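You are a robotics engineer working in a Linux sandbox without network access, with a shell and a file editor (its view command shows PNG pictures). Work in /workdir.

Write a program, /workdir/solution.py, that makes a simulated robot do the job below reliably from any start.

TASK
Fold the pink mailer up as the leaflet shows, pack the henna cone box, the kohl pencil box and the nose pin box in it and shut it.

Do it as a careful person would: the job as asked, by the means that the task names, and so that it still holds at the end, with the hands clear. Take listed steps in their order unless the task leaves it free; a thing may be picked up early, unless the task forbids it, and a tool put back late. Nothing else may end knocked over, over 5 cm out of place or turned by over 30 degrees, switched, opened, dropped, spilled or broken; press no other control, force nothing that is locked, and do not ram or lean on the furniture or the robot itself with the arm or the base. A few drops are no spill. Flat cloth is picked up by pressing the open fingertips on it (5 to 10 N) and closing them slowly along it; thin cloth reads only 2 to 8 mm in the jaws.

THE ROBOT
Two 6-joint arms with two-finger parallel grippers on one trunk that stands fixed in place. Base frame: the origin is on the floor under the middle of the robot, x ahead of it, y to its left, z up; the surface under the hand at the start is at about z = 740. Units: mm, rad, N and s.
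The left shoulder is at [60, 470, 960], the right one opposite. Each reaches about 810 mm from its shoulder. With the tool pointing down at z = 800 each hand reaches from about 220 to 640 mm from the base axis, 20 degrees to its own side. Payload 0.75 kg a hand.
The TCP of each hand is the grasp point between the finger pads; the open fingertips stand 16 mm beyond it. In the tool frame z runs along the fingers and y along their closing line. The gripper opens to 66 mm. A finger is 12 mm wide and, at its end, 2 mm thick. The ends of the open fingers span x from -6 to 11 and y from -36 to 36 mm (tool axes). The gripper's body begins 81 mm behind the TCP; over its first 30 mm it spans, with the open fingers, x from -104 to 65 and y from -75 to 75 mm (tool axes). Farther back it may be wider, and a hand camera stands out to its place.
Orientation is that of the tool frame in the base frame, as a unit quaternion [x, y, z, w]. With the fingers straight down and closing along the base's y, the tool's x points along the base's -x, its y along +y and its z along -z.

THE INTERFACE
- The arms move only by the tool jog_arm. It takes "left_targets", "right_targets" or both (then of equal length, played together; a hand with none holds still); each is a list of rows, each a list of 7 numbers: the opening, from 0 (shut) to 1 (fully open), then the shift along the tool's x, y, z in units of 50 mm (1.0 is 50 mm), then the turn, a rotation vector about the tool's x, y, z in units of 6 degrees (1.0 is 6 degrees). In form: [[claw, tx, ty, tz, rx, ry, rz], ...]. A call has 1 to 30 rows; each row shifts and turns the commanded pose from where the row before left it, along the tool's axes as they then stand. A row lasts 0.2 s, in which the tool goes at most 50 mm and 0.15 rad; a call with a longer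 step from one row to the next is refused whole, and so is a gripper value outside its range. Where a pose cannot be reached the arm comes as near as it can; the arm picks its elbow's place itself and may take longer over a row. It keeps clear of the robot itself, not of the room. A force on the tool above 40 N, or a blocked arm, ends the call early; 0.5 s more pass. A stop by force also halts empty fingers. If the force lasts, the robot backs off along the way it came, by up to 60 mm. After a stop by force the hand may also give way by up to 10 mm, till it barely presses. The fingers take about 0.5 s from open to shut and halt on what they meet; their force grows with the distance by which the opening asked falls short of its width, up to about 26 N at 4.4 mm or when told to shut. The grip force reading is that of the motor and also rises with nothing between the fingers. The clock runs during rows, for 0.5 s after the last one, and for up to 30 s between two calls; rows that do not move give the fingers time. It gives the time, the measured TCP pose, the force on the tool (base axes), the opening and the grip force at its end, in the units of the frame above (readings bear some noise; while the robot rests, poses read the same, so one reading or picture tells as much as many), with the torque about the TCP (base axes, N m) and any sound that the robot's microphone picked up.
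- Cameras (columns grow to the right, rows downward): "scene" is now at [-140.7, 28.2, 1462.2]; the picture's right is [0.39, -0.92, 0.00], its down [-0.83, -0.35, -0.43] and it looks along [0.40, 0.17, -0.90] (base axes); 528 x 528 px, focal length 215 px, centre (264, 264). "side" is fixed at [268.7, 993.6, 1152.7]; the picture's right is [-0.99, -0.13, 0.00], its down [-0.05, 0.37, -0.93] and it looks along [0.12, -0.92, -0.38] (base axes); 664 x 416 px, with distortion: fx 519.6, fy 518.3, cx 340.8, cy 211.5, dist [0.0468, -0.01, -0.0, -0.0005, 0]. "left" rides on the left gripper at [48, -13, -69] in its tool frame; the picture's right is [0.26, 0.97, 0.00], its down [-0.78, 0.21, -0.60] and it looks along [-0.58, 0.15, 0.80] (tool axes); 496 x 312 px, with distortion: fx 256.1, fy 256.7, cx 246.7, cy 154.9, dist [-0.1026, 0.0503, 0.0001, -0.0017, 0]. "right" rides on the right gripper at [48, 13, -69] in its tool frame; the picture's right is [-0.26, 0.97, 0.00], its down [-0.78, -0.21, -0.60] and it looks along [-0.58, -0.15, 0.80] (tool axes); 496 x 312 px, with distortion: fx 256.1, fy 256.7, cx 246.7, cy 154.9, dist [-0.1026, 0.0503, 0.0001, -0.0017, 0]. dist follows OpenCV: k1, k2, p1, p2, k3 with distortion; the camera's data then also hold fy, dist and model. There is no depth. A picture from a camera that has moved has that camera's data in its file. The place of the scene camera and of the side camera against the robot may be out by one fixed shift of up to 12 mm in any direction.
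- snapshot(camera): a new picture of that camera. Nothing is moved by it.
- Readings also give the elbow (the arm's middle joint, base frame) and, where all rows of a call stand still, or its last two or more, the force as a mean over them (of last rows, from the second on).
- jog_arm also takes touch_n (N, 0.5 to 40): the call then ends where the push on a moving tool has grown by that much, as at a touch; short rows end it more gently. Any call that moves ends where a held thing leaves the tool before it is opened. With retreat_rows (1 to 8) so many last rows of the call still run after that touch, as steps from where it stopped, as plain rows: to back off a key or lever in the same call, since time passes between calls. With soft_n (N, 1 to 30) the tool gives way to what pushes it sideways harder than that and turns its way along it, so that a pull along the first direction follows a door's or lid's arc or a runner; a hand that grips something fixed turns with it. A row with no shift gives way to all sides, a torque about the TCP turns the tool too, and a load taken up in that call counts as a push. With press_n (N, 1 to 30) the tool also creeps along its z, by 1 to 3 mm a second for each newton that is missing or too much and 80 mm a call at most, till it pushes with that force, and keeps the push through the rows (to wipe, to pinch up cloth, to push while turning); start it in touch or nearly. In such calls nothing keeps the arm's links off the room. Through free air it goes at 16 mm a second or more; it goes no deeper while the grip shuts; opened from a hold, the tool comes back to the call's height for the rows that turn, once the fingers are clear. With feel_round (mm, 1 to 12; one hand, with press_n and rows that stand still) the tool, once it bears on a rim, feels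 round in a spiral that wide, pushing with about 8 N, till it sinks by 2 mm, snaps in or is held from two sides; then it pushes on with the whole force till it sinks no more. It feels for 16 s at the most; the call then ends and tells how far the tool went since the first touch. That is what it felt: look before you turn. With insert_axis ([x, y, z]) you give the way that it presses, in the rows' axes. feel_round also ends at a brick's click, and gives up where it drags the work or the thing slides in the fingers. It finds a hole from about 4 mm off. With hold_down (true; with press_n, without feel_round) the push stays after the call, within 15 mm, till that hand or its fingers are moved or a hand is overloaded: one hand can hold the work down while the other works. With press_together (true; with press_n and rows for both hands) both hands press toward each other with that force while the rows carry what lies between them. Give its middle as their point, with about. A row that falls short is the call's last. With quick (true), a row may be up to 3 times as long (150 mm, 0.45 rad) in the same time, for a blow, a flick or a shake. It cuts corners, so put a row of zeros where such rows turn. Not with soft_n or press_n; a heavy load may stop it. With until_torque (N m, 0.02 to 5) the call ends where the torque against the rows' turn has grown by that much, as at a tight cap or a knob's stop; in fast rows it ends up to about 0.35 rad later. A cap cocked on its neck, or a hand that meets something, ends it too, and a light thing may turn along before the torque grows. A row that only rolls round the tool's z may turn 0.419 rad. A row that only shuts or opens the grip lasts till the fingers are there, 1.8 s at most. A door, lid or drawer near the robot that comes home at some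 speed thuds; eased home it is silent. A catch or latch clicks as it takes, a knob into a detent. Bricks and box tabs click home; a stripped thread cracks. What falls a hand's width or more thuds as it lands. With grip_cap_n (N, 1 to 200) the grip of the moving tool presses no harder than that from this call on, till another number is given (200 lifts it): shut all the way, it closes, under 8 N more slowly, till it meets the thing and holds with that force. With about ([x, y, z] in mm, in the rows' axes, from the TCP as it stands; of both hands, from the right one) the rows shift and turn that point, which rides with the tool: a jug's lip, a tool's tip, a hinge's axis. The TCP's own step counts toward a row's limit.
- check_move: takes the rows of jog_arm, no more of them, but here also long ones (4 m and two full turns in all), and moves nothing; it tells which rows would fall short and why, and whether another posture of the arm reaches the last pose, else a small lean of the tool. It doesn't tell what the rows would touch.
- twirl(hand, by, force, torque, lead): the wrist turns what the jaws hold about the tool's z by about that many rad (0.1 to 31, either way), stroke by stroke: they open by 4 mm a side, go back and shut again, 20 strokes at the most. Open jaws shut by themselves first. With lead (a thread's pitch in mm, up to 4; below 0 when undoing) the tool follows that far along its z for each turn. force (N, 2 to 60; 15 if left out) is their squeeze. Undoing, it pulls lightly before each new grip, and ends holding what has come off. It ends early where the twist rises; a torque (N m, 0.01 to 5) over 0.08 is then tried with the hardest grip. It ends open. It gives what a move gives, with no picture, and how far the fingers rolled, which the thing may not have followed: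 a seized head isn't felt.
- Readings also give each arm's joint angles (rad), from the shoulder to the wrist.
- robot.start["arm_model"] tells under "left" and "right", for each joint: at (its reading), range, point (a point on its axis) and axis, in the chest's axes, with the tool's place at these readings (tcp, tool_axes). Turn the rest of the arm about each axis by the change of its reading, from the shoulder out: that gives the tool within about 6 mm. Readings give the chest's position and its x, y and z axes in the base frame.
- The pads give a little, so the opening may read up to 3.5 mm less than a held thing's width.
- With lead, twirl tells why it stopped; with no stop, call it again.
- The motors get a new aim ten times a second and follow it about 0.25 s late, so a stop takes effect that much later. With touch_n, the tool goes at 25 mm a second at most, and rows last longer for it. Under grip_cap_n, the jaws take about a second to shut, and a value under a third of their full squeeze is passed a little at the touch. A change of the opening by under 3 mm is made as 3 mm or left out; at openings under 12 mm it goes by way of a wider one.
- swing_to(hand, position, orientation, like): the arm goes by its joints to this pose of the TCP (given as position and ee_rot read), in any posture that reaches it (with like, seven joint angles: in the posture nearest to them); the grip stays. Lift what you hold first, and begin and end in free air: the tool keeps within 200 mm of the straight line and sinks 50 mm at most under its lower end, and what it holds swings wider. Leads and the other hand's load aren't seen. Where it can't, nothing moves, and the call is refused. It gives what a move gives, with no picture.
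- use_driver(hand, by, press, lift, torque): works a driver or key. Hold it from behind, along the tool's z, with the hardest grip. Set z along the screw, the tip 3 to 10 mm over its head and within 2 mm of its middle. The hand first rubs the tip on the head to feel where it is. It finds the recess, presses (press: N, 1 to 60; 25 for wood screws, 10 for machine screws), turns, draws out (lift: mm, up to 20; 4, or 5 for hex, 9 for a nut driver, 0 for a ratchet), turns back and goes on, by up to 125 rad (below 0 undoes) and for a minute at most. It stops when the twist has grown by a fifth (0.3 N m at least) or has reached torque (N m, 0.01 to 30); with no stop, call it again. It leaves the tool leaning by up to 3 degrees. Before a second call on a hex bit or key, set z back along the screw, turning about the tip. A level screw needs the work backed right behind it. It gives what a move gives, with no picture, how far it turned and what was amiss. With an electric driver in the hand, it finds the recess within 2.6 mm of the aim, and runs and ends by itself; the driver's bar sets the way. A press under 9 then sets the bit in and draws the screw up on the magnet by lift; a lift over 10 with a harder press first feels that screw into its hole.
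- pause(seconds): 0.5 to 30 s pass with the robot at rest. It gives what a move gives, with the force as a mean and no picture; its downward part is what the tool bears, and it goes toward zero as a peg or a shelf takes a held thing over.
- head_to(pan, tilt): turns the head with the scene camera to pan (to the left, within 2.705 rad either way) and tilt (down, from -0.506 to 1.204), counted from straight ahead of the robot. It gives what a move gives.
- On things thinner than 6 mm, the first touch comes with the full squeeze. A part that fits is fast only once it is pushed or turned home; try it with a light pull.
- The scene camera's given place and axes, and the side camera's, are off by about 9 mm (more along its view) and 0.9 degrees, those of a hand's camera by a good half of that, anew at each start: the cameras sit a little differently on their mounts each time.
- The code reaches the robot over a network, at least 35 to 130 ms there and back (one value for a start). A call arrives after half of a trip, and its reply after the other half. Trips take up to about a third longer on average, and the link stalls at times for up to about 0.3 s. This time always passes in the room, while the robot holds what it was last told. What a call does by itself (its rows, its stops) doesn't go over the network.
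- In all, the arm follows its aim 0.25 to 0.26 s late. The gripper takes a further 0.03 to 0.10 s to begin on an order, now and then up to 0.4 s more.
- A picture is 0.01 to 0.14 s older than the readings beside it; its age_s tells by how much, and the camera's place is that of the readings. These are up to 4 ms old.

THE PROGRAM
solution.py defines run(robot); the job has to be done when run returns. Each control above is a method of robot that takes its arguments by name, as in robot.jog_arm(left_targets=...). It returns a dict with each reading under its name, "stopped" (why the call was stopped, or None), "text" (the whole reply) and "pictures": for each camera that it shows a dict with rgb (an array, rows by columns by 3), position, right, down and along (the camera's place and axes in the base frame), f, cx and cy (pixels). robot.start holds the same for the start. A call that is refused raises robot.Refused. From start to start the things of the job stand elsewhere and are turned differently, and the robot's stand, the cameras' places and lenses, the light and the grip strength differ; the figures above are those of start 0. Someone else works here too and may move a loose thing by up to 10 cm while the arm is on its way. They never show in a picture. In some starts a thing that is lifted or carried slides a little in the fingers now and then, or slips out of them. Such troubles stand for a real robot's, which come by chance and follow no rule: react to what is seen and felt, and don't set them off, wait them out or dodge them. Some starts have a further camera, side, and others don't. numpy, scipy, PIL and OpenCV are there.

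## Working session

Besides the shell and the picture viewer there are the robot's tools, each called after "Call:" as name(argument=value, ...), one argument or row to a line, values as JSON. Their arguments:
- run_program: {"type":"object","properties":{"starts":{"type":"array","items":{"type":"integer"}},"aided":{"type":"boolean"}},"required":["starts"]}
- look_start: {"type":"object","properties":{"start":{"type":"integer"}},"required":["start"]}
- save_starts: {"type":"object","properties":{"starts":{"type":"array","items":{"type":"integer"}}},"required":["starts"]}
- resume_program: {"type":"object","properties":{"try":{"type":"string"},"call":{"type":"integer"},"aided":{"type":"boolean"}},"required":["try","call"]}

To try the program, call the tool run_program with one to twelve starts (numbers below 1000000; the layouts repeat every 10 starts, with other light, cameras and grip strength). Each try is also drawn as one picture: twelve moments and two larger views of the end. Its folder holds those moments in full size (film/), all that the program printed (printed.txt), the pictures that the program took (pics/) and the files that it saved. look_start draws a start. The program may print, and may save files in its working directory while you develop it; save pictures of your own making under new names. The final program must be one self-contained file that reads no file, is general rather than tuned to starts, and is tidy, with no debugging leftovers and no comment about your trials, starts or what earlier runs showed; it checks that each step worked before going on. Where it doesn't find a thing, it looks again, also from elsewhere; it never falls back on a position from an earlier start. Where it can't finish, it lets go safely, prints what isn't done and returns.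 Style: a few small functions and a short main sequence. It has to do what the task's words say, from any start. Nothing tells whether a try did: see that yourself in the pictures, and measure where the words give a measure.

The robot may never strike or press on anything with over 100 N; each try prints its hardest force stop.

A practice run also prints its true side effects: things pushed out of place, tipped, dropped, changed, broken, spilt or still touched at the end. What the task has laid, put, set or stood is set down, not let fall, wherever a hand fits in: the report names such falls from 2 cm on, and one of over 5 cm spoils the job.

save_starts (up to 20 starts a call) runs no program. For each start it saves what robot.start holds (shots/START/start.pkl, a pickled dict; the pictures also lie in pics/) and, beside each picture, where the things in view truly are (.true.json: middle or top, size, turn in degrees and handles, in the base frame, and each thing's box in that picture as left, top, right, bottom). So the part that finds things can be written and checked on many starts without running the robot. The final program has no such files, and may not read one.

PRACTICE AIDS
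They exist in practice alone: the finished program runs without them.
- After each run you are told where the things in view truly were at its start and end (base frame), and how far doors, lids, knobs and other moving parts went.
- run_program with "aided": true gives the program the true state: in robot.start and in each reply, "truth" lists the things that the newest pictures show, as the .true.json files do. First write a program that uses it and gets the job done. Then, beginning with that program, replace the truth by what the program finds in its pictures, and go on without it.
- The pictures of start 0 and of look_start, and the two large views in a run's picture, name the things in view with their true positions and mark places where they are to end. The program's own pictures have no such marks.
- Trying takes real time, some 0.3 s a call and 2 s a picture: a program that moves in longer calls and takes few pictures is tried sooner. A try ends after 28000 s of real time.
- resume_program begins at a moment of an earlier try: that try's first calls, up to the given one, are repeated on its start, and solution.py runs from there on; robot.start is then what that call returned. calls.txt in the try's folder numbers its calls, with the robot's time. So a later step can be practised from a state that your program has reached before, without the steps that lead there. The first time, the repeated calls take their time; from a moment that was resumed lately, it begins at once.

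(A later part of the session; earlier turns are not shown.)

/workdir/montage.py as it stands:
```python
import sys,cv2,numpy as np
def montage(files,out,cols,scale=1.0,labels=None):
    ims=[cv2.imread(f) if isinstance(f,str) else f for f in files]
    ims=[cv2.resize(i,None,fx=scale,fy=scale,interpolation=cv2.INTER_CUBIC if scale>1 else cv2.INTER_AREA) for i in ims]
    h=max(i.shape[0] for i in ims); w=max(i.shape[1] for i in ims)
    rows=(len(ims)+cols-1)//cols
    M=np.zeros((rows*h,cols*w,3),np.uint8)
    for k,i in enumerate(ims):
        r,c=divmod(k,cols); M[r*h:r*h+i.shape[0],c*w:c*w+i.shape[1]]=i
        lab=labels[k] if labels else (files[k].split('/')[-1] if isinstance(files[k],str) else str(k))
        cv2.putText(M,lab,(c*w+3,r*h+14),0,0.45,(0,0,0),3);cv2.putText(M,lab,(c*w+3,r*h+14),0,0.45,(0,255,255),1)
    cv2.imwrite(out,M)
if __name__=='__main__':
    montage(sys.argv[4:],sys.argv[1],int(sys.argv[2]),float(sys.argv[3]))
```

```bash
cd /workdir; sed -n 1,420p core.py
```

```text
import contextlib
import itertools
import re
import traceback  # dbg

import cv2
import numpy as np
from scipy.ndimage import map_coordinates
from scipy.optimize import least_squares
from scipy.spatial.transform import Rotation

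TABLE = 740.0
CARD = 3.0
JAW = 66.0
SHUT = 91                               # angle of the lid at its stop
TIP = np.array([3.7, 0.0, 16.0])        # middle of the fingertips in the tool frame
HAND_CORNERS = [(x, s * y, z) for x, y, z in ((20, 76, -89), (-20, 76, -89), (61, 25, -87), (61, 25, -110),
                                              (-119, 22, -112), (-119, 22, -155)) for s in (1, -1)]
SIDE = {'left': 1, 'right': -1}


class Failed(Exception):
    """A step could not be done."""


class Stopped(Failed):
    """A move was cut short."""


class Slipped(Stopped):
    """What was held left the fingers, in this row of the move."""

    def __init__(self, row):
        super().__init__('what was held left the fingers')
        self.row = row


# ---------------------------------------------------------------- geometry

def unit(a):
    return np.asarray(a, float) / np.linalg.norm(a)


def spin(vector):
    return cv2.Rodrigues(np.asarray(vector, float))[0]


def turn(axis, degrees):
    return spin(unit(axis) * np.radians(degrees))


def rotvec(R):
    return Rotation.from_matrix(R).as_rotvec()


def frame(R=np.eye(3), p=(0, 0, 0)):
    T = np.eye(4)
    T[:3, :3], T[:3, 3] = R, p
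    return T


def flat(x, y, yaw, z=TABLE):
    return frame(turn((0, 0, 1), yaw), (x, y, z))


def heading(T):
    return np.degrees(np.arctan2(T[1, 0], T[0, 0]))


def carry(T, points):
    return np.asarray(points, float) @ T[:3, :3].T + T[:3, 3]


def nudge(T, x):
    """T shifted by x[:3] and turned by x[3:] (mm at an arm of 200 mm)."""
    return frame(spin(x[3:6] / 200) @ T[:3, :3], T[:3, 3] + x[:3])


def squared(columns):
    U, _, V = np.linalg.svd(np.array(columns, float).T)
    return U @ V


def between(A, B, t):
    R = spin(rotvec(B[:3, :3] @ A[:3, :3].T) * t) @ A[:3, :3]
    return frame(R, A[:3, 3] * (1 - t) + B[:3, 3] * t)


def apart(A, B):
    return np.linalg.norm(A[:3, 3] - B[:3, 3]), np.linalg.norm(rotvec(A[:3, :3] @ B[:3, :3].T))


def above(T, height):
    return frame(p=(0, 0, height)) @ T


def near(A, B, length):
    return apart(A, B)[0] < length and apart(A, B)[1] < length / 170


HOME = flat(370, 15, 0)                 # where the mailer is worked on


# ---------------------------------------------------------------- arms

class Arm:
    """One arm: its kinematics, its measured faults and the state of its command."""
    JOINTS = [0, 1, 3, 4, 5, 6]
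    LAG = np.array([[-2.5, -5.5, -13, -3, -5.5, -2], [2.5, 0, 2.5, 3, 4.5, 2]]) / 1000
    GIVE = np.array([60, 30, 25, 45, 35, 60]) / 1000
    STIFFNESS = np.array([110, 300, 330, 80, 160, 15]) * 1000.0

    def __init__(self, name, start):
        model, chest = start['arm_model'][name], np.array([0, 0, 960.0])
        self.name, self.side = name, SIDE[name]
        self.zero = np.array(model['at'])[self.JOINTS]
        self.range = np.array(model['range'])[self.JOINTS]
        self.pivots = np.array(model['point'])[self.JOINTS] + chest
        self.axes = np.array([unit(a) for a in np.array(model['axis'])[self.JOINTS]])
        self.rest = frame(squared(model['tool_axes']), model['tcp'] + chest)
        self.offset = np.zeros(6)           # true joint angles less their readings
        self.mount = None                   # the camera in the tool frame
        self.command = self.zero.copy()     # joint angles last commanded
        self.goal = self.zero.copy()        # joint readings last aimed at
        self.sense = np.zeros(6)            # way in which each joint last moved
        self.load = np.zeros(6)             # what is commanded on top, to push
        self.lag = self.LAG.copy()          # how far each joint trails, going back and going on
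        self.run = np.zeros(6)              # how far each joint has gone since it last turned back
        self.unsure = np.zeros(6, bool)     # joints whose command is only guessed, since a move was cut short
        self.opening = JAW
        self.pinned = None                  # where the fingertips hold the mailer down
        self.read(start)

    def read(self, reply):
        self.q = np.array(reply[self.name + '_joint angles'])[self.JOINTS]
        self.gap = reply[self.name + '_finger_gap']
        self.force = np.array(reply[self.name + '_wrist_force'])

    def forward(self, q):
        """Tool frame and Jacobian at these joint angles."""
        R, t, axes, pivots = np.eye(3), np.zeros(3), [], []
        for axis, pivot, angle in zip(self.axes, self.pivots, q - self.zero):
            axes.append(R @ axis)
            pivots.append(R @ pivot + t)
            R = R @ spin(axis * angle)
            t = pivots[-1] - R @ pivot
        T = frame(R, t) @ self.rest
        return T, np.vstack([np.cross(axes, T[:3, 3] - pivots).T, 200 * np.transpose(axes)])

    def tool(self, q):
        return self.forward(q + self.offset)[0]

    def tip(self, q=None):
        """True frame of the fingertips."""
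        return self.tool(self.q if q is None else q) @ frame(p=TIP)

    def solve(self, tip, q, anew=False):
        """Joint readings near q that bring the fingertips to this frame, or None.

        With anew, the wrist is bent its usual way, whatever posture q leads to."""
        want, q = tip @ frame(p=-TIP), q + self.offset
        for _ in range(80):
            T, J = self.forward(q)
            miss = np.r_[want[:3, 3] - T[:3, 3], 200 * rotvec(want[:3, :3] @ T[:3, :3].T)]
            if np.linalg.norm(miss) < 0.02:
                break
            step = np.linalg.solve(J.T @ J + 9 * np.eye(6), J.T @ miss)
            q = q + step * min(1, 0.3 / np.abs(step).max())
        else:
            return None
        if anew:
            if q[4] < 0:
                q = q * [1, 1, 1, 1, -1, 1] + [0, 0, 0, np.pi, 0, np.pi]
            q = (q + np.pi) % (2 * np.pi) - np.pi
        q = q - self.offset
        low = self.range[:, 0] + [0.05, 0.05, 0.25, 0.05, 0.05, 0.05]
        return q if np.all((q > low) & (q < self.range[:, 1] - 0.05)) else None

    def follow(self, tip, anew=False):
        """The next joint readings for this frame; at the end of its reach the hand leans a little to get there."""
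        axis = np.cross(self.pivots[1] - tip[:3, 3], tip[:3, 2])
        for degrees in (0, 1, 2, 4, 7):
            q = self.solve(frame(turn(axis, degrees) @ tip[:3, :3], tip[:3, 3]), self.goal, anew)
            if q is not None:
                return q
        raise Failed(f'the {self.name} hand cannot reach {tip[:3, 3].round()}')

    def swing(self, tip):
        """Joint readings, one set a row, that lead to this frame by an even turn of all joints.

        The shoulder keeps the fingertips from sinking under the lower end of the way."""
        end = self.follow(tip, anew=True)
        count = int(np.max(np.abs(end - self.goal) / [0.06, 0.06, 0.07, 0.1, 0.1, 0.12])) + 1
        way, floor = np.linspace(self.goal, end, count + 1)[1:], min(self.tip(self.goal)[2, 3], tip[2, 3])
        for q in way:
            q[1] += max(0, floor - self.tip(q)[2, 3]) / self.forward(q)[1][2, 1]
        return way

    def pressing(self, tip, force, point=None):
        """The frame to aim at so that the fingers, held up at this frame, push with that force."""
        q = self.follow(tip)
        tool, J = self.forward(q + self.offset)
        lever = (tip[:3, 3] if point is None else point) - tool[:3, 3]
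        return self.tip(q + J.T @ np.r_[force, np.cross(lever, force) / 200] / self.STIFFNESS)

    def leads(self):
        """By how much each joint's command has to lead its goal, going back and going on."""
        wrist = carry(self.forward(self.goal)[0], (0, 0, -200)) - self.pivots[1]
        return self.lag - np.outer([1, 0], [0, 8.8e-5 * np.hypot(*wrist[:2]), 0, 0, 0, 0])

    def aim(self, q):
        """Command the joints to q, with their friction and sag allowed for; gives the tool's step."""
        step = np.where(np.abs(q - self.goal) > 3e-4, q - self.goal, 0)
        self.run = np.where(step * self.sense < 0, 0, self.run) + np.abs(step)
        self.sense = np.where(step, np.sign(step), self.sense)
        self.goal = self.goal + step
        (back, on), before = self.leads(), self.forward(self.command)[0]
        self.command = self.goal + (on + back) / 2 + self.sense * (on - back) / 2 + self.load
        return before, self.forward(self.command)[0]

    def rows(self, before, after, count):
        rows = []
        for k in range(count):
            step = np.linalg.inv(between(before, after, k / count)) @ between(before, after, (k + 1) / count)
            rows.append([self.opening / JAW, *step[:3, 3] / 50, *rotvec(step[:3, :3]) / np.radians(6)])
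        return np.array(rows).tolist()

    def learn(self):
        """After a move through free air, take what the joints lack of their goal as lag."""
        shown = self.unsure & (self.run > 0.06)
        shift = 0.8 * (self.q - self.goal) * shown
        self.command, self.goal, self.unsure = self.command + shift, self.goal + shift, self.unsure & ~shown
        for lag, sense in zip(self.lag, (-1, 1)):
            lag += 0.25 * np.clip(self.goal - self.q, -0.006, 0.006) * (self.sense == sense) * (self.run > 0.02)
        self.run[:] = 0

    def trim(self):
        """Set the command to make up for what the joints lack of their goal."""
        miss = self.goal - self.q
        self.load = self.load + np.where(miss * self.sense > 0, miss, 0)
        self.sense = np.where(np.abs(miss) > 0.002, np.sign(miss), self.sense)

    def lose_command(self):
        """After a stop, the command is the one that keeps the arm where it has got to."""
        self.goal, self.sense, self.unsure = self.q.copy(), np.zeros(6), np.ones(6, bool)
        self.command = self.q + 0.9 * self.leads().mean(0)


class Rig:
    """The robot with its two arms, and what it knows of the things."""

    def __init__(self, robot):
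        self.robot = robot
        self.left, self.right = self.arms = [Arm(name, robot.start) for name in SIDE]
        self.clicked = self.carrying = self.lid_home = False
        self.whites = {}                    # the table's colour in each camera
        self.surveys = []                   # frames of the blank, each with the hands' sights of it
        self.head = None                    # true frame of the scene camera
        self.base = HOME                    # frame of the mailer's base
        self.angles = {}                    # its hinge angles, as expected
        self.fitted = {}                    # and as last seen
        self.pictures = []                  # in these pictures
        self.places = {}                    # for each box, where it was left and which arm was there
        self.missed = frame()               # where a box last failed to show under the hand

    def other(self, arm):
        return self.left if arm is self.right else self.right

    def jog(self, rows, **options):
        self.reply = self.robot.jog_arm(**{arm.name + '_targets': r for arm, r in rows.items()}, **options)
        for arm in self.arms:
            arm.read(self.reply)
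        self.clicked |= 'click' in self.reply['text']
        return self.reply['stopped']

    def play(self, rows, **options):
        count = max(len(r) for r in rows.values())
        for arm in rows:
            rows[arm] = rows[arm] + [[arm.opening / JAW] + [0] * 6] * (count - len(rows[arm]))
        for k in range(0, count, 30):
            stopped = self.jog({arm: r[k:k + 30] for arm, r in rows.items()}, **options)
            short = [arm for arm in rows if f'{arm.name} hand out of reach' in self.reply['text']]
            for arm in short:
                arm.unsure[:] = True
            if stopped:
                self.recover([arm for arm in self.arms if arm not in rows])
            if 'held thing left' in (stopped or ''):
                raise Slipped(k + int(re.search(r'row (\d+)', stopped + ' row 30')[1]))
            if stopped or short and k + 30 < count:
                raise Stopped(f"a move was cut short: {stopped or 'out of reach'}")

    def recover(self, resting=()):
        """A stop leaves both commands where the arms are; a hand that was at rest takes up its own again."""
        kept = {arm: (arm.command, arm.goal, arm.sense) for arm in resting}
        for attempt in range(4):
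            rows = {}
            for arm in self.arms:
                arm.lose_command()
            if not kept or attempt == 3:
                return
            for arm in resting:
                rows[arm] = arm.rows(arm.forward(arm.command)[0], arm.forward(kept[arm][0])[0], 6)
                arm.command, arm.goal, arm.sense = kept[arm]
            if not self.jog(rows):
                return

    def step(self, rows, goals, pace=48):
        """Add the rows that take the arms to these joint angles together, by pace mm a row at most."""
        steps = {arm: arm.aim(q) for arm, q in goals.items()}
        count = int(max(max(length / pace, angle / 0.14) for length, angle in (apart(*s) for s in steps.values()))) + 1
        for arm, step in steps.items():
            rows.setdefault(arm, []).extend(arm.rows(*step, count))

    def plan(self, ways, pace):
        """The rows that take the arms through their ways together, and how many lead to each frame."""
        rows, ends, here = {}, [], {arm: arm.tip(arm.goal) for arm in ways}
        for k in range(max(len(way) for way in ways.values())):
            there = {arm: way[min(k, len(way) - 1)] for arm, way in ways.items()}
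            for arm in ways:
                if isinstance(there[arm], tuple):
                    there[arm], arm.opening = there[arm]
            spans = [apart(here[arm], there[arm]) for arm in ways]
            count = int(max(max(length / pace, angle / min(0.1, pace / 100)) for length, angle in spans)) + 1
            for t in np.arange(1, count + 1) / count:
                goals = {arm: arm.follow(between(here[arm], there[arm], t)) for arm in ways}
                self.step(rows, goals, min(48, 1.5 * pace))
            here = there
            ends.append(len(rows[arm]))
        return rows, ends

    def move(self, ways, pace=30, free=True, exact=False, loaded=False):
        """Take the arms through their lists of fingertip frames together, by pace mm a row.

        A frame may come paired with the opening that the fingers take on the way to it."""
        before = {arm: dict(vars(arm)) for arm in ways}
        for arm in () if loaded else ways:
            arm.load = np.zeros(6)
        try:
            rows, ends = self.plan(ways, pace)
        except Failed:
            for arm in ways:
                vars(arm).update(before[arm])
            raise
        goals = {arm: arm.goal for arm in ways}
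        try:
            self.play(rows)
        except Slipped as slip:
            print('slip', slip.row)  # dbg
            if self.carrying:
                raise
            done = min(int(np.searchsorted(ends, slip.row)), len(ends) - 1)
            rest = {arm: way[min(done, len(way) - 1):] for arm, way in ways.items()}
            return self.move(rest, pace, False, exact, loaded)
        for arm in ways if free else ():
            arm.learn()
        for _ in range(2 if exact else 0):
            off = [arm for arm in ways if apart(arm.tip(), arm.tip(goals[arm]))[0] > 1.2]
            for arm in off:
                arm.trim()
            if off:
                self.settle({arm: goals[arm] for arm in off})

    def settle(self, goals, pace=48):
        """Command the arms anew to joint angles close by."""
        rows = {}
        self.step(rows, goals, pace)
        try:
            self.play(rows)
        except Slipped:
            if self.carrying:
                raise
            self.settle(goals, pace)

    def push(self, arm, way, pace=8, stride=2, settle=0):
        """Move against springy card, making up on the way for what the joints give under its load."""
        for part in [way[k:k + stride] for k in range(0, len(way), stride)] + [way[-1:]] * settle:
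            self.move({arm: part}, pace, free=False, loaded=True)
            arm.load = np.clip(arm.load + arm.goal - arm.q, -arm.GIVE, arm.GIVE)

    def bear(self, arm, force):
        """Push with the fingertips where they are."""
        tool, J = arm.forward(arm.goal + arm.offset)
        lever = arm.tip(arm.goal)[:3, 3] - tool[:3, 3]
        arm.load = J.T @ np.r_[force, np.cross(lever, force) / 200] / arm.STIFFNESS
        arm.sense = np.where(np.abs(arm.load) > 0.002, np.sign(arm.load), arm.sense)
        self.settle({arm: arm.goal}, pace=4)

    def jump(self, arm, tip):
        """Swing the arm to this frame; its command is then known exactly."""
        q = arm.follow(tip, anew=True)
        tool = arm.forward(q)[0]
        arm.read(self.robot.swing_to(hand=arm.name, position=tool[:3, 3].tolist(), like=np.insert(q, 2, 0).tolist(),
                                     orientation=Rotation.from_matrix(tool[:3, :3]).as_quat().tolist()))
        arm.lose_command()
        arm.command, arm.load, arm.unsure = q, np.zeros(6), np.zeros(6, bool)

    def swing(self, tips):
        """Take each arm to its frame through free air, by its joints."""
        rows = {}
        for arm, way in {arm: arm.swing(tip) for arm, tip in tips.items()}.items():
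            arm.load = np.zeros(6)
            for q in way:
                self.step(rows, {arm: q})
        self.play(rows)
        for arm in tips:
            arm.learn()

    def grip(self, openings, rows=4, **options):
        for arm, opening in openings.items():
            arm.opening = opening
        self.play({arm: [[arm.opening / JAW] + [0] * 6] * rows for arm in openings}, **options)

    def look(self, arm=None):
        """A picture from the camera of this arm, or else of the scene; its place is as calibrated."""
        name = arm.name if arm else 'scene'
        reply = self.robot.snapshot(camera=name)
        picture = Picture(reply['pictures'][name], self.whites.get(name))
        self.whites[name] = picture.white
        if arm and arm.mount is not None:
            picture.place = arm.tool(arm.q) @ arm.mount
```

```bash
cd /workdir; sed -n 420,814p core.py
```

```text
            picture.place = arm.tool(arm.q) @ arm.mount
        elif not arm and self.head is not None:
            picture.place = self.head
        self.seen(name, reply, picture)  # dbg
        return picture


def hand(p, point=(0, 0, -1), camera=(-1, 0, 0)):
    """Fingertip frame at p, pointing that way, with the camera towards that side."""
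    z = unit(point)
    y = unit(np.cross(z, camera))
    return frame(np.array([np.cross(y, z), y, z]).T, p)


# ---------------------------------------------------------------- pictures

class Picture:
    """A camera's picture, with its colours taken against that of the table."""

    def __init__(self, data, white=None):
        self.data, self.rgb = data, np.float32(data['rgb'])
        self.place = frame(squared([data['right'], data['down'], data['along']]), data['position'])
        self.white = self.table_colour() if white is None else white
        self.light = self.rgb.mean(2)
        self.hsv = cv2.cvtColor(self.rgb / self.white, cv2.COLOR_RGB2HSV)
        self.pink = np.clip(self.rgb / self.white @ np.float32([1, -1.6, 0.6]), 0, 0.4)
        self.lit = np.float32(cv2.blur(self.hsv[..., 2], (5, 5)) > 0.4)
        self.clear = self.clear_of(1)

    def clear_of(self, tint):
        """1 away from the picture's edge and from dark things, such as the fingers, with at most this tint."""
        (_, saturation, value), square = self.hsv.transpose(2, 0, 1), np.ones((7, 7), np.uint8)
        dark = cv2.morphologyEx(np.uint8((value < 0.33) & (saturation * value < tint)), cv2.MORPH_OPEN, square)
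        return np.float32(cv2.erode(1 - dark, square, borderValue=0))

    def table_colour(self):
        at = self.pixels(list(itertools.product(range(240, 640, 8), range(-480, 480, 8), [TABLE])))
        rgb = np.stack([sample(channel, at) for channel in self.rgb.transpose(2, 0, 1)], 1)
        rgb = rgb[rgb.min(1) > 0.55 * np.maximum(rgb.max(1), np.nanpercentile(rgb, 70))]
        pink = rgb @ (1, -1.6, 0.6) / rgb.sum(1)
        return np.median(rgb[pink < np.percentile(pink, 10) + 0.03], 0)

    def votes(self):
        """1 where the picture shows pink card, -1 where it shows the table, 0 where that cannot be told."""
        hue, saturation, _ = self.hsv.transpose(2, 0, 1)
        card = (self.pink > 0.13) & ((hue > 290) | (hue < 20))
        return self.lit * (np.float32(card) - ((self.pink < 0.11) & (saturation < 0.35)))

    def pixels(self, points, place=None):
        """Where points show in the picture; NaN far out of view."""
        place, d = self.place if place is None else place, self.data
        seen = (np.asarray(points, float) - place[:3, 3]) @ place[:3, :3]
        xy = seen[..., :2] / np.maximum(seen[..., 2:], 1e-3)
        xy[np.linalg.norm(xy, axis=-1) > 2.2] = np.nan
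        x, y, (k1, k2, p1, p2, k3) = xy[..., 0], xy[..., 1], d.get('dist', np.zeros(5))
        r2 = x * x + y * y
        s = 1 + r2 * (k1 + r2 * (k2 + r2 * k3))
        return np.stack([d['f'] * (x * s + 2 * p1 * x * y + p2 * (r2 + 2 * x * x)) + d['cx'],
                         d.get('fy', d['f']) * (y * s + p1 * (r2 + 2 * y * y) + 2 * p2 * x * y) + d['cy']], -1)

    def normals(self, points, along, outward, place=None):
        """Pixels of edge points, and the picture's directions across the edges, outwards."""
        at = self.pixels(points, place)
        tangent = self.pixels(points + 0.5 * along, place) - at
        normal = tangent[:, ::-1] * [1, -1] / (np.linalg.norm(tangent, axis=1, keepdims=True) + 1e-9)
        return at, normal * np.sign(((self.pixels(points + outward, place) - at) * normal).sum(1))[:, None]

    def on_level(self, pixels, z):
        """The points at the height z that show at these pixels."""
        d = self.data
        lens = np.array([[d['f'], 0, d['cx']], [0, d.get('fy', d['f']), d['cy']], [0, 0, 1]])
        rays = cv2.undistortPoints(np.float32(pixels)[:, None], lens, np.array(d.get('dist', [])))[:, 0]
        rays = np.c_[rays, np.ones(len(rays))] @ self.place[:3, :3].T
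        return self.place[:3, 3] + rays * (z - self.place[2, 3]) / np.minimum(rays[:, 2:], -0.05)


def sample(image, pixels):
    at = np.nan_to_num(pixels, nan=-9) - 0.5
    return map_coordinates(image, [at[..., 1], at[..., 0]], order=1, cval=np.nan)


def steps_across(image, at, normal, reach, width, valid=None):
    """Place and size of the largest fall of the image along each normal."""
    t = np.arange(-reach - width, reach + width + 0.01, 0.5)
    line, k = at[:, None] + t[:, None] * normal[:, None], int(4 * width)
    values = sample(image, line)
    if valid is not None:
        values[~(sample(valid, line) > 0.5)] = np.nan
    fall = np.nan_to_num(values[:, :-k] - values[:, k:])
    best, size = fall.argmax(1), fall.max(1)
    weight = np.clip(fall - 0.6 * size[:, None], 0, None) * (np.abs(np.arange(fall.shape[1]) - best[:, None]) <= k)
    shift = (weight * t[k // 2:-k // 2]).sum(1) / (weight.sum(1) + 1e-9)
    return at + shift[:, None] * normal, np.where((best > 0) & (best < fall.shape[1] - 1), size, 0)


def finger_edges(gap):
    """Points, directions and outward sides of the fingers' outline, in the tool frame."""
    edges = []
    for s in (1, -1):
        for d in np.linspace(3, 38, 12):
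            far, near = np.array([-0.358, s * 0.098, -1]), np.array([0.208, s * 0.416, -1])
            edges.append([(-0.88, s * gap / 2, 16) + d * far, far, (-3, 0, 0)])
            edges.append([(8.71, s * (gap / 2 + 2.71), 16) + d * near, near, (0, 3 * s, 0)])
        edges += [[(x, s * gap / 2, 16), (1, 0, 0), (0, 0, 3)] for x in np.linspace(1, 6.7, 6)]
    return np.array(edges, float).transpose(1, 0, 2)


def find_mount(pictures, nominal, gap):
    """The camera's frame on the hand, from the outline of the open fingers."""
    picture, edges = pictures[0], finger_edges(gap)
    dark = -np.max([p.light for p in pictures], axis=0)
    soft = cv2.GaussianBlur(np.clip(dark, -110, -60), (0, 0), 2)
    shifts = np.array(list(itertools.product(np.arange(-15, 15.1, 1.5), repeat=3)))
    at, normal = picture.pixels(edges[0] - shifts[:, None], nominal), picture.normals(*edges, nominal)[1]
    score = np.nansum(sample(soft, at - 4 * normal) - sample(soft, at + 4 * normal), axis=1)
    x = np.r_[shifts[score.argmax()], 0, 0, 0]
    for reach in (8, 4, 2, 2):
        at, normal = picture.normals(*edges, nudge(nominal, x))
        found, size = steps_across(dark, at, normal, reach, 1.5)
        x = least_squares(lambda x: np.r_[
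            ((picture.pixels(edges[0], nudge(nominal, x)) - found) * normal).sum(1)[size > 30] / 0.3,
            x[:3] / 5, x[3:] / 1.2], x, loss='soft_l1').x
    return nudge(nominal, x)


# ---------------------------------------------------------------- the mailer

def mailer_panels():
    """Name: (parent, point on the hinge, axis, outline), on the flat blank with x towards the lid."""
    def both_sides(*half):
        return np.array([(u, -v) for u, v in half] + [*half[::-1]])
    panels = {'base': (None, (0, 0), (1, 0), both_sides((-56.5, 98.3), (56.5, 98.3))),
              'front': ('base', (-56.5, 0), (0, 1), both_sides((-119.6, 94.9), (-56.5, 94.9))),
              'back': ('base', (56.5, 0), (0, -1), both_sides((56.5, 94.9), (119.6, 94.9))),
              'lid': ('back', (119.6, 0), (0, -1), both_sides((119.6, 87.5), (229.2, 87.5))),
              'flap': ('lid', (229.2, 0), (0, -1), both_sides((229.2, 82.3), (269.7, 81.9), (278.9, 75.3),
                                                              (285, 67.6)))}
    ear = np.array([(60, 94.9), (117.7, 94.9), (116, 122.5), (101.9, 147.7), (60, 147.7)])
    for name, parent, v, outline in (
            ('outer', 'base', 98.3, [(-58.1, 98.3), (58.1, 98.3), (58.1, 161.4), (-58.1, 161.4)]),
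            ('top', 'outer', 161.4, [(-55, 161.4), (55, 161.4), (54, 168), (-54, 168)]),
            ('inner', 'top', 168, [(-54, 168), (54, 168), (51, 230.2), (-51, 230.2)]),
            ('front ear', 'front', 94.9, (ear * [-1, 1])[::-1]), ('back ear', 'back', 94.9, ear),
            ('wing', 'lid', 86.9, [(122, 86.9), (222, 86.9), (203.7, 140.6), (170.6, 140.8), (164.6, 138.6),
                                   (143.3, 123.3), (128.2, 106.9)])):
        for s in (1, -1):
            panels[name, s] = (parent if parent in panels else (parent, s), (0, s * v), (s, 0),
                               (np.array(outline) * [1, s])[::s])
    return panels


def rim(outline):
    """Points along a panel's outline, with the edge's direction and its outward side at each."""
    edges = []
    for a, b in zip(outline, np.roll(outline, -1, 0)):
        count, d = int(np.linalg.norm(b - a) / 5) + 1, unit(b - a)
        edges += [[(*(a + (b - a) * (k + 0.5) / count), CARD / 2), (*d, 0), (d[1], -d[0], 0)] for k in range(count)]
    return np.array(edges).transpose(1, 0, 2)


PANELS = mailer_panels()
HINGES = list(PANELS)[1:]
RIMS = {name: rim(panel[3]) for name, panel in PANELS.items()}


def folded(name, angles):
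    """The frame that takes a panel from the flat blank to its place at these hinge angles."""
    parent, pivot, axis, _ = PANELS[name]
    if parent is None:
        return np.eye(4)
    R, pivot = turn((*axis, 0), angles.get(name, 0)), np.array([*pivot, CARD / 2])
    return folded(parent, angles) @ frame(R, pivot - R @ pivot)


def shadow(picture, base, angles):
    """Where the mailer shows in the picture."""
    mask = np.zeros(picture.pink.shape, np.float32)
    for name in PANELS:
        at = picture.pixels(carry(base @ folded(name, angles), RIMS[name][0])) - 0.5
        at = at[~np.isnan(at[:, 0])]
        if len(at) > 2:
            cv2.fillPoly(mask, [np.int32(at * 8)], 1, shift=3)
    return mask


def silhouette(picture, base, angles, reach):
    """Points on the mailer's outline in the picture, the pixels at which they are found, their normals,
    and how the points move with the base's x, y and yaw and with each hinge."""
    frames, parts = {name: base @ folded(name, angles) for name in PANELS}, []
    for name, T in frames.items():
        points, along, outward = RIMS[name]
        eye = carry(np.linalg.inv(T), picture.place[:3, 3]) - points
        points = carry(T, points + np.outer(((eye * outward).sum(1) < 0) * np.sign(eye[:, 2]), (0, 0, CARD / 2)))
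        rates = np.zeros((len(points), 3, 3 + len(HINGES)))
        rates[:, :2, :2], rates[:, :, 2] = np.eye(2), np.cross((0, 0, np.pi / 180), points - base[:3, 3])
        while name != 'base':
            parent, pivot, axis, _ = PANELS[name]
            lever = points - carry(frames[name], (*pivot, CARD / 2))
            rates[:, :, 3 + HINGES.index(name)] = np.cross(frames[name][:3, :2] @ np.radians(axis), lever)
            name = parent
        parts.append((points, along @ T[:3, :3].T, outward @ T[:3, :3].T, rates))
    points, along, outward, rates = map(np.concatenate, zip(*parts))
    (at, normal), mask = picture.normals(points, along, outward), shadow(picture, base, angles)
    found, size = steps_across(picture.pink, at, normal, reach, 1.5, picture.lit)
    good = (size > 0.1) & (sample(mask, at + 2 * normal) + sample(mask, at + 5 * normal) < 0.1)
    good &= (sample(mask, at - 3 * normal) > 0.9) & (sample(picture.pink, found + 3 * normal) < 0.15)
    good &= sample(picture.clear, found) > 0.5
    return points[good], found[good], normal[good], rates[good]


def misses(picture, points, found, normal, place=None):
    return np.nan_to_num(((picture.pixels(points, place) - found) * normal).sum(1))


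def fit_mailer(pictures, base, angles):
    """The base's frame and the hinge angles that fit the mailer's outline in the pictures.

    Hinges expected at 0 or 90 degrees are held there by the table or by other panels; the others spring."""
    x = first = np.array([*base[:2, 3], heading(base), *[angles.get(h, 0) for h in HINGES]])
    firm = np.r_[0.05, 0.05, 0.2, np.where(first[3:] % 90 == 0, 0.7, 0.1)] ** 2
    stops = [SHUT if name == 'lid' else np.inf for name in ('x', 'y', 'yaw', *HINGES)]
    for reach in (18, 12, 8, 5, 3, 3):
        matrix, pull = np.diag(firm), firm * (first - x)
        for picture in pictures:
            coarse = np.linalg.norm(picture.place[:3, 3] - base[:3, 3]) / picture.data['f']
            points, found, normal, rates = silhouette(picture, flat(*x[:3]), dict(zip(HINGES, x[3:])),
                                                      int(reach / coarse) + 2)
            miss = misses(picture, points, found, normal)
            slope = np.stack([misses(picture, points + step, found, normal) - miss for step in np.eye(3)], 1)
            noise = 0.3 ** 2 + (slope ** 2).sum(1)
            J, weight = np.einsum('ni,nij->nj', slope, rates), 0.2 / (noise + (2.5 * miss / reach) ** 2)
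            matrix, pull = matrix + (J.T * weight) @ J, pull - (J.T * weight) @ miss
        x = np.minimum(x + np.linalg.solve(matrix, pull), stops)
    return flat(*x[:3]), dict(zip(HINGES, x[3:]))


def agreement(pictures, base, angles):
    """The area, in square cm, of pink less table in the pictures where the mailer should show."""
    return sum((shadow(p, base, angles) * p.votes()).sum()
               * (np.linalg.norm(p.place[:3, 3] - base[:3, 3]) / p.data['f']) ** 2 for p in pictures) / 100


def spot_mailer(picture, base, angles, yaws):
    """How well and where the mailer best matches a picture of the scene, turned from base by one of the yaws."""
    def grid(xs, ys):
        return np.stack(np.meshgrid(xs, ys, [TABLE + CARD], indexing='ij'), -1)[:, :, 0]
    places, tries = grid(range(100, 800, 4), range(-620, 680, 4)), []
    around = picture.pixels(grid(*(base[:2, 3:] + np.arange(-320, 321, 4))))
    view = np.nan_to_num(sample(picture.votes(), picture.pixels(places)))
    for yaw in yaws:
        turned = base @ flat(0, 0, yaw, 0)
        shape = np.nan_to_num(sample(shadow(picture, turned, angles), around))
        score = cv2.filter2D(view, -1, shape, borderType=cv2.BORDER_CONSTANT) / shape.sum()
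        tries.append((score.max(), frame(turned[:3, :3], places.reshape(-1, 3)[score.argmax()] - (0, 0, CARD))))
    return max(tries, key=lambda found: found[0])


def locate(rig, *other_angles):
    """Look for the mailer, folded as expected or else to the other angles; gives the frame of its base."""
    downward = [arm for arm in rig.arms if (arm.tool(arm.q) @ arm.mount)[2, 2] < -0.1]
    rig.pictures = pictures = [rig.look(arm) for arm in (None, *downward)]
    pinched = any(arm.gap > arm.opening + 1 and arm.tip()[2, 3] < TABLE + 50 for arm in rig.arms)
    tries = []
    for angles in (rig.angles, *other_angles):
        elsewhere = [] if pinched else [spot_mailer(pictures[0], rig.base, angles, range(-36, 37, 4))[1]]
        for base in (rig.base, *elsewhere):
            fit = fit_mailer(pictures, base, angles)
            tries.append((agreement(pictures, *fit) - 8 * bool(tries), fit))
    rig.base, rig.fitted = max(tries, key=lambda fit: fit[0])[1]
    return rig.base


def measure(rig, hinge):
    """The angle of a hinge in the last pictures, however far it is from the expected one."""
    def score(angle):
        return agreement(rig.pictures, rig.base, {**rig.fitted, hinge: angle}) - 0.08 * abs(angle - rig.fitted[hinge])
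    angles = rig.fitted[hinge] + np.arange(-120, 121, 10)
    least, most = (-70, SHUT) if hinge == 'lid' else (-25, 160)
    best = max((rig.fitted[hinge], *angles[(angles > least) & (angles < most)]), key=score)
    if best != rig.fitted[hinge]:
        rig.angles[hinge] = best
        rig.base, rig.fitted = fit_mailer(rig.pictures, rig.base, rig.angles)
    return rig.fitted[hinge]


# ---------------------------------------------------------------- calibration

def fit_camera(picture, blank, reaches, doubt):
    """Move the picture's camera till the flat blank's outline fits; gives the points that do."""
    first, x = picture.place, np.zeros(6)
    for reach in reaches:
        edges = silhouette(picture, blank, {}, reach)[:3]
        x = least_squares(lambda x: np.r_[misses(picture, *edges, nudge(first, x)), x / doubt],
                          x, loss='cauchy', f_scale=reach / 5, max_nfev=15).x
        picture.place = nudge(first, x)
    return [part[np.abs(misses(picture, *edges)) < 0.7] for part in edges]


def sight(arm, q, picture, blank):
    """The blank's outline in a hand's picture, however far the arm's readings are out."""
    tries = []
    for first in (36, 24, 14):
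        picture.place = arm.tool(q) @ arm.mount
        tries.append(fit_camera(picture, blank, (first, 14, 8, 5, 3), 20))
    points, found, normal = max(tries, key=lambda edges: len(edges[0]))
    return arm, q, picture, (carry(np.linalg.inv(blank), points), found, normal)


def calibrate(rig):
    """Fit the joint offsets of both arms to all their sights of the blank; gives its latest frame."""
    def placed(x):
        return [blank @ flat(*own, 0) for (blank, _), own in zip(rig.surveys, x[24:].reshape(-1, 3))]

    def residuals(x):
        own, out = dict(zip(rig.arms, x[:24].reshape(2, 12))), [x[24:] / 20]
        for blank, (_, sights) in zip(placed(x), rig.surveys):
            for arm, q, picture, edges in sights:
                camera = arm.forward(q + own[arm][:6] / 200)[0] @ nudge(arm.mount, own[arm][6:])
                out.append(misses(picture, *edges, np.linalg.inv(blank) @ camera) / 3)
        return np.concatenate(out + [own[arm] / [3, 3, 3, 8, 8, 8, 0.4, 0.4, 0.4, 1, 1, 1] for arm in rig.arms])

    x = least_squares(residuals, np.zeros(24 + 3 * len(rig.surveys)), loss='soft_l1', f_scale=0.5, max_nfev=30).x
    print('calibrate', x, [len(s[3][0]) for s in rig.surveys[-1][1]], residuals(x).std() * 3)  # dbg
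    for arm, own in zip(rig.arms, x[:24].reshape(2, 12)):
        arm.offset, arm.mount = own[:6] / 200, nudge(arm.mount, own[6:])
    return placed(x)[-1]


def parked(arm):
    return hand((330, 15 + arm.side * 270, 960), camera=(-0.3, arm.side, 0))


def park(rig, *arms):
    rig.swing({arm: parked(arm) for arm in arms or rig.arms})


def reachable(arm, tip):
    """The frame, drawn in towards the shoulder as far as is needed."""
    inward = unit([60 - tip[0, 3], 470 * arm.side - tip[1, 3], 0])
    for shift in range(0, 300, 15):
        moved = frame(tip[:3, :3], tip[:3, 3] + shift * inward)
        if arm.solve(moved, arm.goal, anew=True) is not None:
            return moved
    raise Failed('no view of the mailer is within reach')


def tour(rig, arm, blank):
    """Views of the blank from several postures of the arm."""
    s, views = arm.side, [(arm, arm.q, rig.look(arm))]
    for p, point, camera in (((70, 90 * s, 210), (-0.3, -0.2 * s, -1), (-1, 0, 0)),
                             ((-20, 170 * s, 130), (0, -1.0 * s, -1), (-1, 0, 0)),
                             ((30, 130 * s, 110), (0.4, -0.8 * s, -1), (0, 0, 1)),
                             ((0, 100 * s, 140), (0.4, 0, -1), (-1, 0, 0)),
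                             ((20, 120 * s, 110), (0, 0, -1), (-0.3, s, 0))):
        rig.swing({arm: reachable(arm, hand(carry(blank, p), point, camera))})
        views.append((arm, arm.q, rig.look(arm)))
    park(rig, arm)
    if arm.mount is None:
        nominal = np.mean([np.linalg.inv(arm.tool(q)) @ picture.place for _, q, picture in views], 0)
        arm.mount = find_mount([view[2] for view in views], frame(squared(nominal[:3, :3].T), nominal[:3, 3]), JAW)
    return views


def spot_blank(rig):
    """Rough frame of the flat blank, and the picture of the scene that shows it."""
    for aside in (0, 200, 0):
        rig.swing({arm: frame(p=(0, aside * arm.side, 0)) @ parked(arm) for arm in rig.arms})
        picture = rig.look()
        match, blank = spot_mailer(picture, HOME, {}, range(-180, 180, 3))
        if match > 0.45:
            return blank, picture
    raise Failed('the mailer is not to be seen')


def survey(rig):
    """Find the flat blank, and calibrate both arms and all cameras on it."""
    blank = spot_blank(rig)[0]
    for _ in range(4):
        before, views = blank, [view for arm in rig.arms for view in tour(rig, arm, blank)]
        blank, picture = spot_blank(rig)
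        if near(before, blank, 10):
            break
    else:
        raise Failed('the mailer does not lie still')
    rig.surveys.append((blank, [sight(*view, blank) for view in views]))
    rig.base = calibrate(rig)
    fit_camera(picture, rig.base, (8, 4, 3, 3), np.array([9, 9, 9, 3, 3, 3]))
    rig.head = picture.place


def get_ready(rig):
    for arm in rig.arms:
        rig.jump(arm, parked(arm))
    rig.robot.head_to(pan=0.0, tilt=1.0)
    survey(rig)
```

```bash
cd /workdir; for s in 115 118 121; do echo == $s; ls runs/104_start$s; cat runs/104_start$s/printed.txt; ls runs/104_start$s/pics | tail -30 | tr '\n' ' '; tail -5 runs/104_start$s/calls.txt | cut -c1-250; done
```

```text
== 115
calls.txt
film
film.png
pics
printed.txt
solution.py
Stopped: a panel could not be lifted. Not done: folding the front wall and the ears, folding the back and side walls, folding the wings, packing the boxes, shutting the lid.
428_scene.json 428_scene.png 429_left.json 429_left.png 430_right.json 430_right.png 447_scene.json 447_scene.png 448_left.json 448_left.png 449_right.json 449_right.png 466_scene.json 466_scene.png 467_left.json 467_left.png 468_right.json 468_right.png 485_scene.json 485_scene.png 486_left.json 486_left.png 487_right.json 487_right.png 504_scene.json 504_scene.png 505_left.json 505_left.png 506_right.json 506_right.png 488 748.1 s jog_arm
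489 749.3 s jog_arm
490 753.4 s jog_arm
491 754.6 s jog_arm
492 756.1 s jog_arm
== 118
calls.txt
film
film.png
pics
printed.txt
solution.py
Stopped: the left hand cannot reach [268. 101. 852.]. Not done: shutting the lid.
952_left.json 952_left.png 959_scene.json 959_scene.png 960_left.json 960_left.png 961_right.json 961_right.png 972_scene.json 972_scene.png 973_left.json 973_left.png 974_right.json 974_right.png 978_left.json 978_left.png 980_scene.json 980_scene.png 981_left.json 981_left.png 982_right.json 982_right.png 986_right.json 986_right.png 991_right.json 991_right.png 998_scene.json 998_scene.png 999_left.json 999_left.png 1139 1912.9 s jog_arm
1140 1914.1 s jog_arm
1141 1914.8 s jog_arm
1142 1916.0 s jog_arm
1143 1916.8 s jog_arm
== 121
calls.txt
film
film.png
pics
printed.txt
solution.py
Stopped: the left hand cannot reach [281. 105. 804.]. Not done: shutting the lid.
943_left.json 943_left.png 944_right.json 944_right.png 948_right.json 948_right.png 953_right.json 953_right.png 960_scene.json 960_scene.png 961_left.json 961_left.png 962_right.json 962_right.png 973_scene.json 973_scene.png 974_left.json 974_left.png 975_right.json 975_right.png 979_right.json 979_right.png 983_scene.json 983_scene.png 990_scene.json 990_scene.png 991_left.json 991_left.png 992_right.json 992_right.png 1128 2053.4 s snapshot
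1129 2055.2 s jog_arm
1130 2056.6 s jog_arm
1131 2057.9 s jog_arm
1132 2059.2 s jog_arm
```

View /workdir/runs/104_start118/film.png

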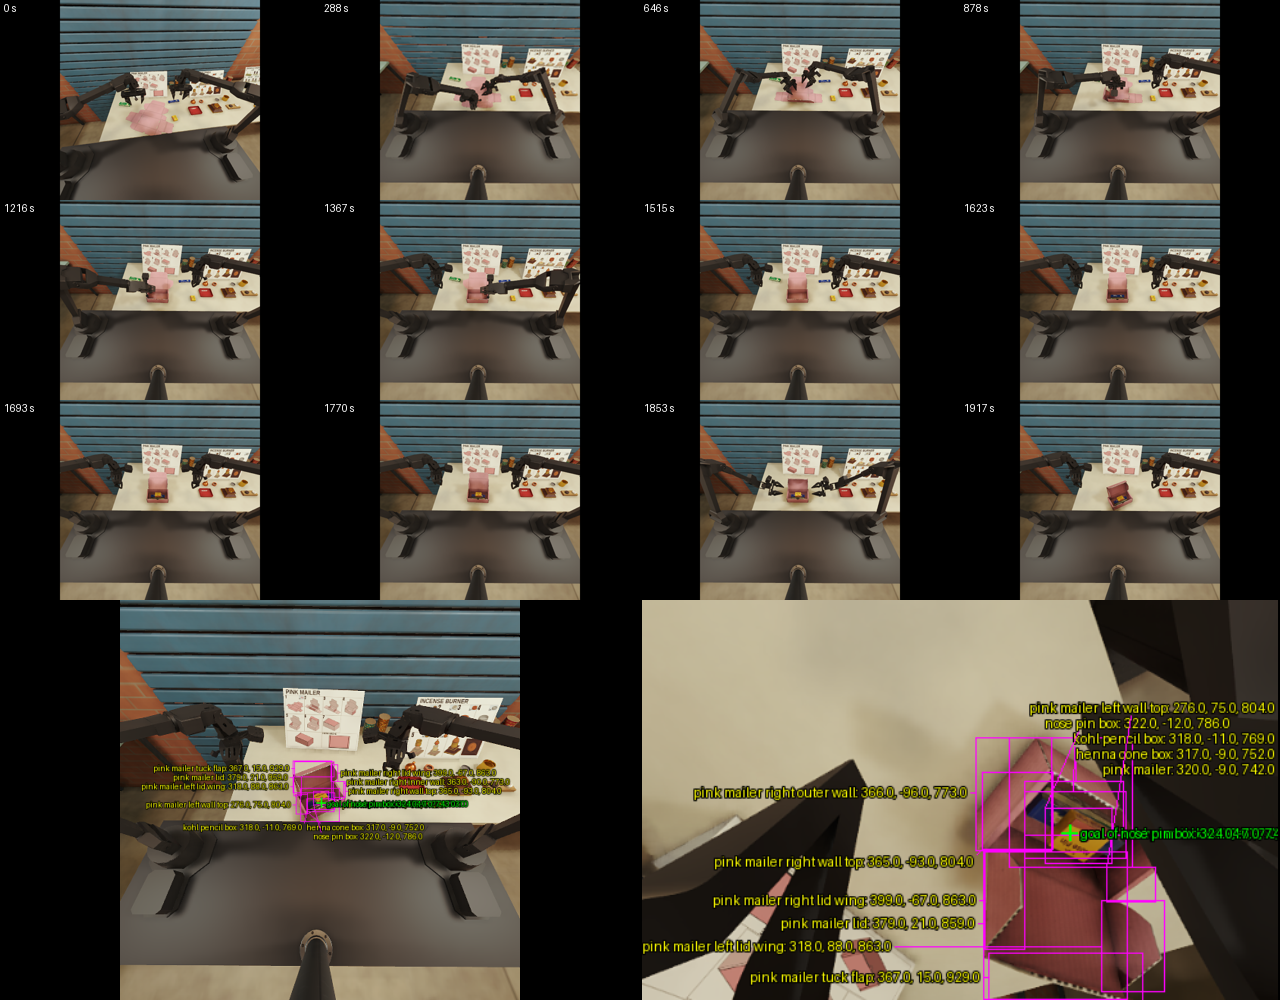

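```bash
cd /workdir; for s in 118 121; do ls runs/104_start$s/pics | grep png | sort -n | tail -24 | tr '\n' ' '; echo; tail -62 runs/104_start$s/calls.txt | tr '\n' ';'; echo; done
```

```text
1067_scene.png 1068_left.png 1069_right.png 1079_scene.png 1086_scene.png 1087_left.png 1088_right.png 1101_scene.png 1102_left.png 1103_right.png 1106_scene.png 1113_scene.png 1114_left.png 1115_right.png 1140_scene.png 1141_left.png 1142_right.png 1145_scene.png 1152_scene.png 1153_left.png 1154_right.png 1172_scene.png 1173_left.png 1174_right.png 
1082 1798.8 s jog_arm;1083 1803.5 s jog_arm;1084 1804.3 s jog_arm;1085 1807.4 s jog_arm;1086 1810.8 s jog_arm;1087 1812.3 s jog_arm;1088 1813.9 s jog_arm;1089 1815.0 s jog_arm;1090 1816.2 s jog_arm;1091 1817.4 s jog_arm;1092 1819.7 s jog_arm;1093 1821.4 s jog_arm;1094 1822.3 s jog_arm;1095 1823.8 s jog_arm;1096 1825.0 s jog_arm;1097 1826.2 s jog_arm;1098 1830.7 s pause;1099 1834.2 s jog_arm;1100 1835.8 s jog_arm;1101 1837.4 s jog_arm;1102 1841.1 s jog_arm;1103 1845.7 s jog_arm;1104 1845.8 s snapshot;1105 1845.8 s snapshot;1106 1845.9 s snapshot;1107 1848.0 s jog_arm;1108 1852.6 s jog_arm;1109 1852.6 s snapshot;1110 1854.4 s jog_arm;1111 1856.4 s jog_arm;1112 1857.5 s jog_arm;1113 1859.6 s jog_arm;1114 1861.6 s jog_arm;1115 1865.9 s jog_arm;1116 1866.0 s snapshot;1117 1866.0 s snapshot;1118 1866.1 s snapshot;1119 1871.1 s jog_arm;1120 1873.3 s jog_arm;1121 1874.0 s jog_arm;1122 1875.0 s jog_arm;1123 1879.5 s jog_arm;1124 1880.7 s jog_arm;1125 1884.5 s jog_arm;1126 1885.8 s jog_arm;1127 1890.4 s jog_arm;1128 1891.9 s jog_arm;1129 1892.9 s jog_arm;1130 1893.6 s jog_arm;1131 1898.2 s pause;1132 1901.3 s jog_arm;1133 1902.1 s jog_arm;1134 1906.3 s jog_arm;1135 1910.7 s jog_arm;1136 1910.7 s snapshot;1137 1910.7 s snapshot;1138 1910.8 s snapshot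;1139 1912.9 s jog_arm;1140 1914.1 s jog_arm;1141 1914.8 s jog_arm;1142 1916.0 s jog_arm;1143 1916.8 s jog_arm;
1055_scene.png 1056_left.png 1057_right.png 1086_scene.png 1087_left.png 1088_right.png 1091_scene.png 1098_scene.png 1099_left.png 1100_right.png 1110_scene.png 1117_scene.png 1118_left.png 1119_right.png 1129_scene.png 1136_scene.png 1137_left.png 1138_right.png 1156_scene.png 1157_left.png 1158_right.png 1161_scene.png 1162_left.png 1163_right.png 
1071 1928.7 s jog_arm;1072 1933.1 s jog_arm;1073 1934.0 s jog_arm;1074 1938.6 s jog_arm;1075 1938.8 s snapshot;1076 1940.7 s jog_arm;1077 1942.9 s jog_arm;1078 1945.0 s jog_arm;1079 1947.2 s jog_arm;1080 1949.3 s jog_arm;1081 1953.8 s jog_arm;1082 1953.9 s snapshot;1083 1954.1 s snapshot;1084 1954.2 s snapshot;1085 1959.5 s jog_arm;1086 1962.0 s jog_arm;1087 1962.8 s jog_arm;1088 1963.7 s jog_arm;1089 1968.1 s jog_arm;1090 1972.2 s jog_arm;1091 1976.7 s jog_arm;1092 1977.5 s jog_arm;1093 1982.2 s jog_arm;1094 1982.4 s snapshot;1095 1984.3 s jog_arm;1096 1986.5 s jog_arm;1097 1988.5 s jog_arm;1098 1991.0 s jog_arm;1099 1993.0 s jog_arm;1100 1997.6 s jog_arm;1101 1997.8 s snapshot;1102 1997.9 s snapshot;1103 1998.0 s snapshot;1104 2003.2 s jog_arm;1105 2005.7 s jog_arm;1106 2006.5 s jog_arm;1107 2007.4 s jog_arm;1108 2011.6 s jog_arm;1109 2012.9 s jog_arm;1110 2016.7 s jog_arm;1111 2018.2 s jog_arm;1112 2022.8 s jog_arm;1113 2024.4 s jog_arm;1114 2025.7 s jog_arm;1115 2026.5 s jog_arm;1116 2031.2 s pause;1117 2034.4 s jog_arm;1118 2035.3 s jog_arm;1119 2039.5 s jog_arm;1120 2044.1 s jog_arm;1121 2044.2 s snapshot;1122 2044.4 s snapshot;1123 2044.6 s snapshot;1124 2047.0 s jog_arm;1125 2052.8 s jog_arm;1126 2053.1 s snapshot;1127 2053.2 s snapshot;1128 2053.4 s snapshot;1129 2055.2 s jog_arm;1130 2056.6 s jog_arm;1131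 2057.9 s jog_arm;1132 2059.2 s jog_arm;
```

```bash
cd /workdir; a=runs/104_start118/pics; b=runs/104_start121/pics; python montage.py v/m.png 4 0.9 $a/1153_left.png $a/1154_right.png $a/1173_left.png $a/1174_right.png $b/1137_left.png $b/1138_right.png $b/1157_left.png $b/1158_right.png; ls runs/104_start118/film runs/104_start121/film
```

```text
runs/104_start118/film:
00_0s.png
01_288s.png
02_646s.png
03_878s.png
04_1216s.png
05_1367s.png
06_1515s.png
07_1623s.png
08_1693s.png
09_1770s.png
10_1853s.png
11_1917s.png

runs/104_start121/film:
00_0s.png
01_328s.png
02_747s.png
03_1073s.png
04_1349s.png
05_1494s.png
06_1633s.png
07_1760s.png
08_1825s.png
09_1911s.png
10_1998s.png
11_2059s.png
```

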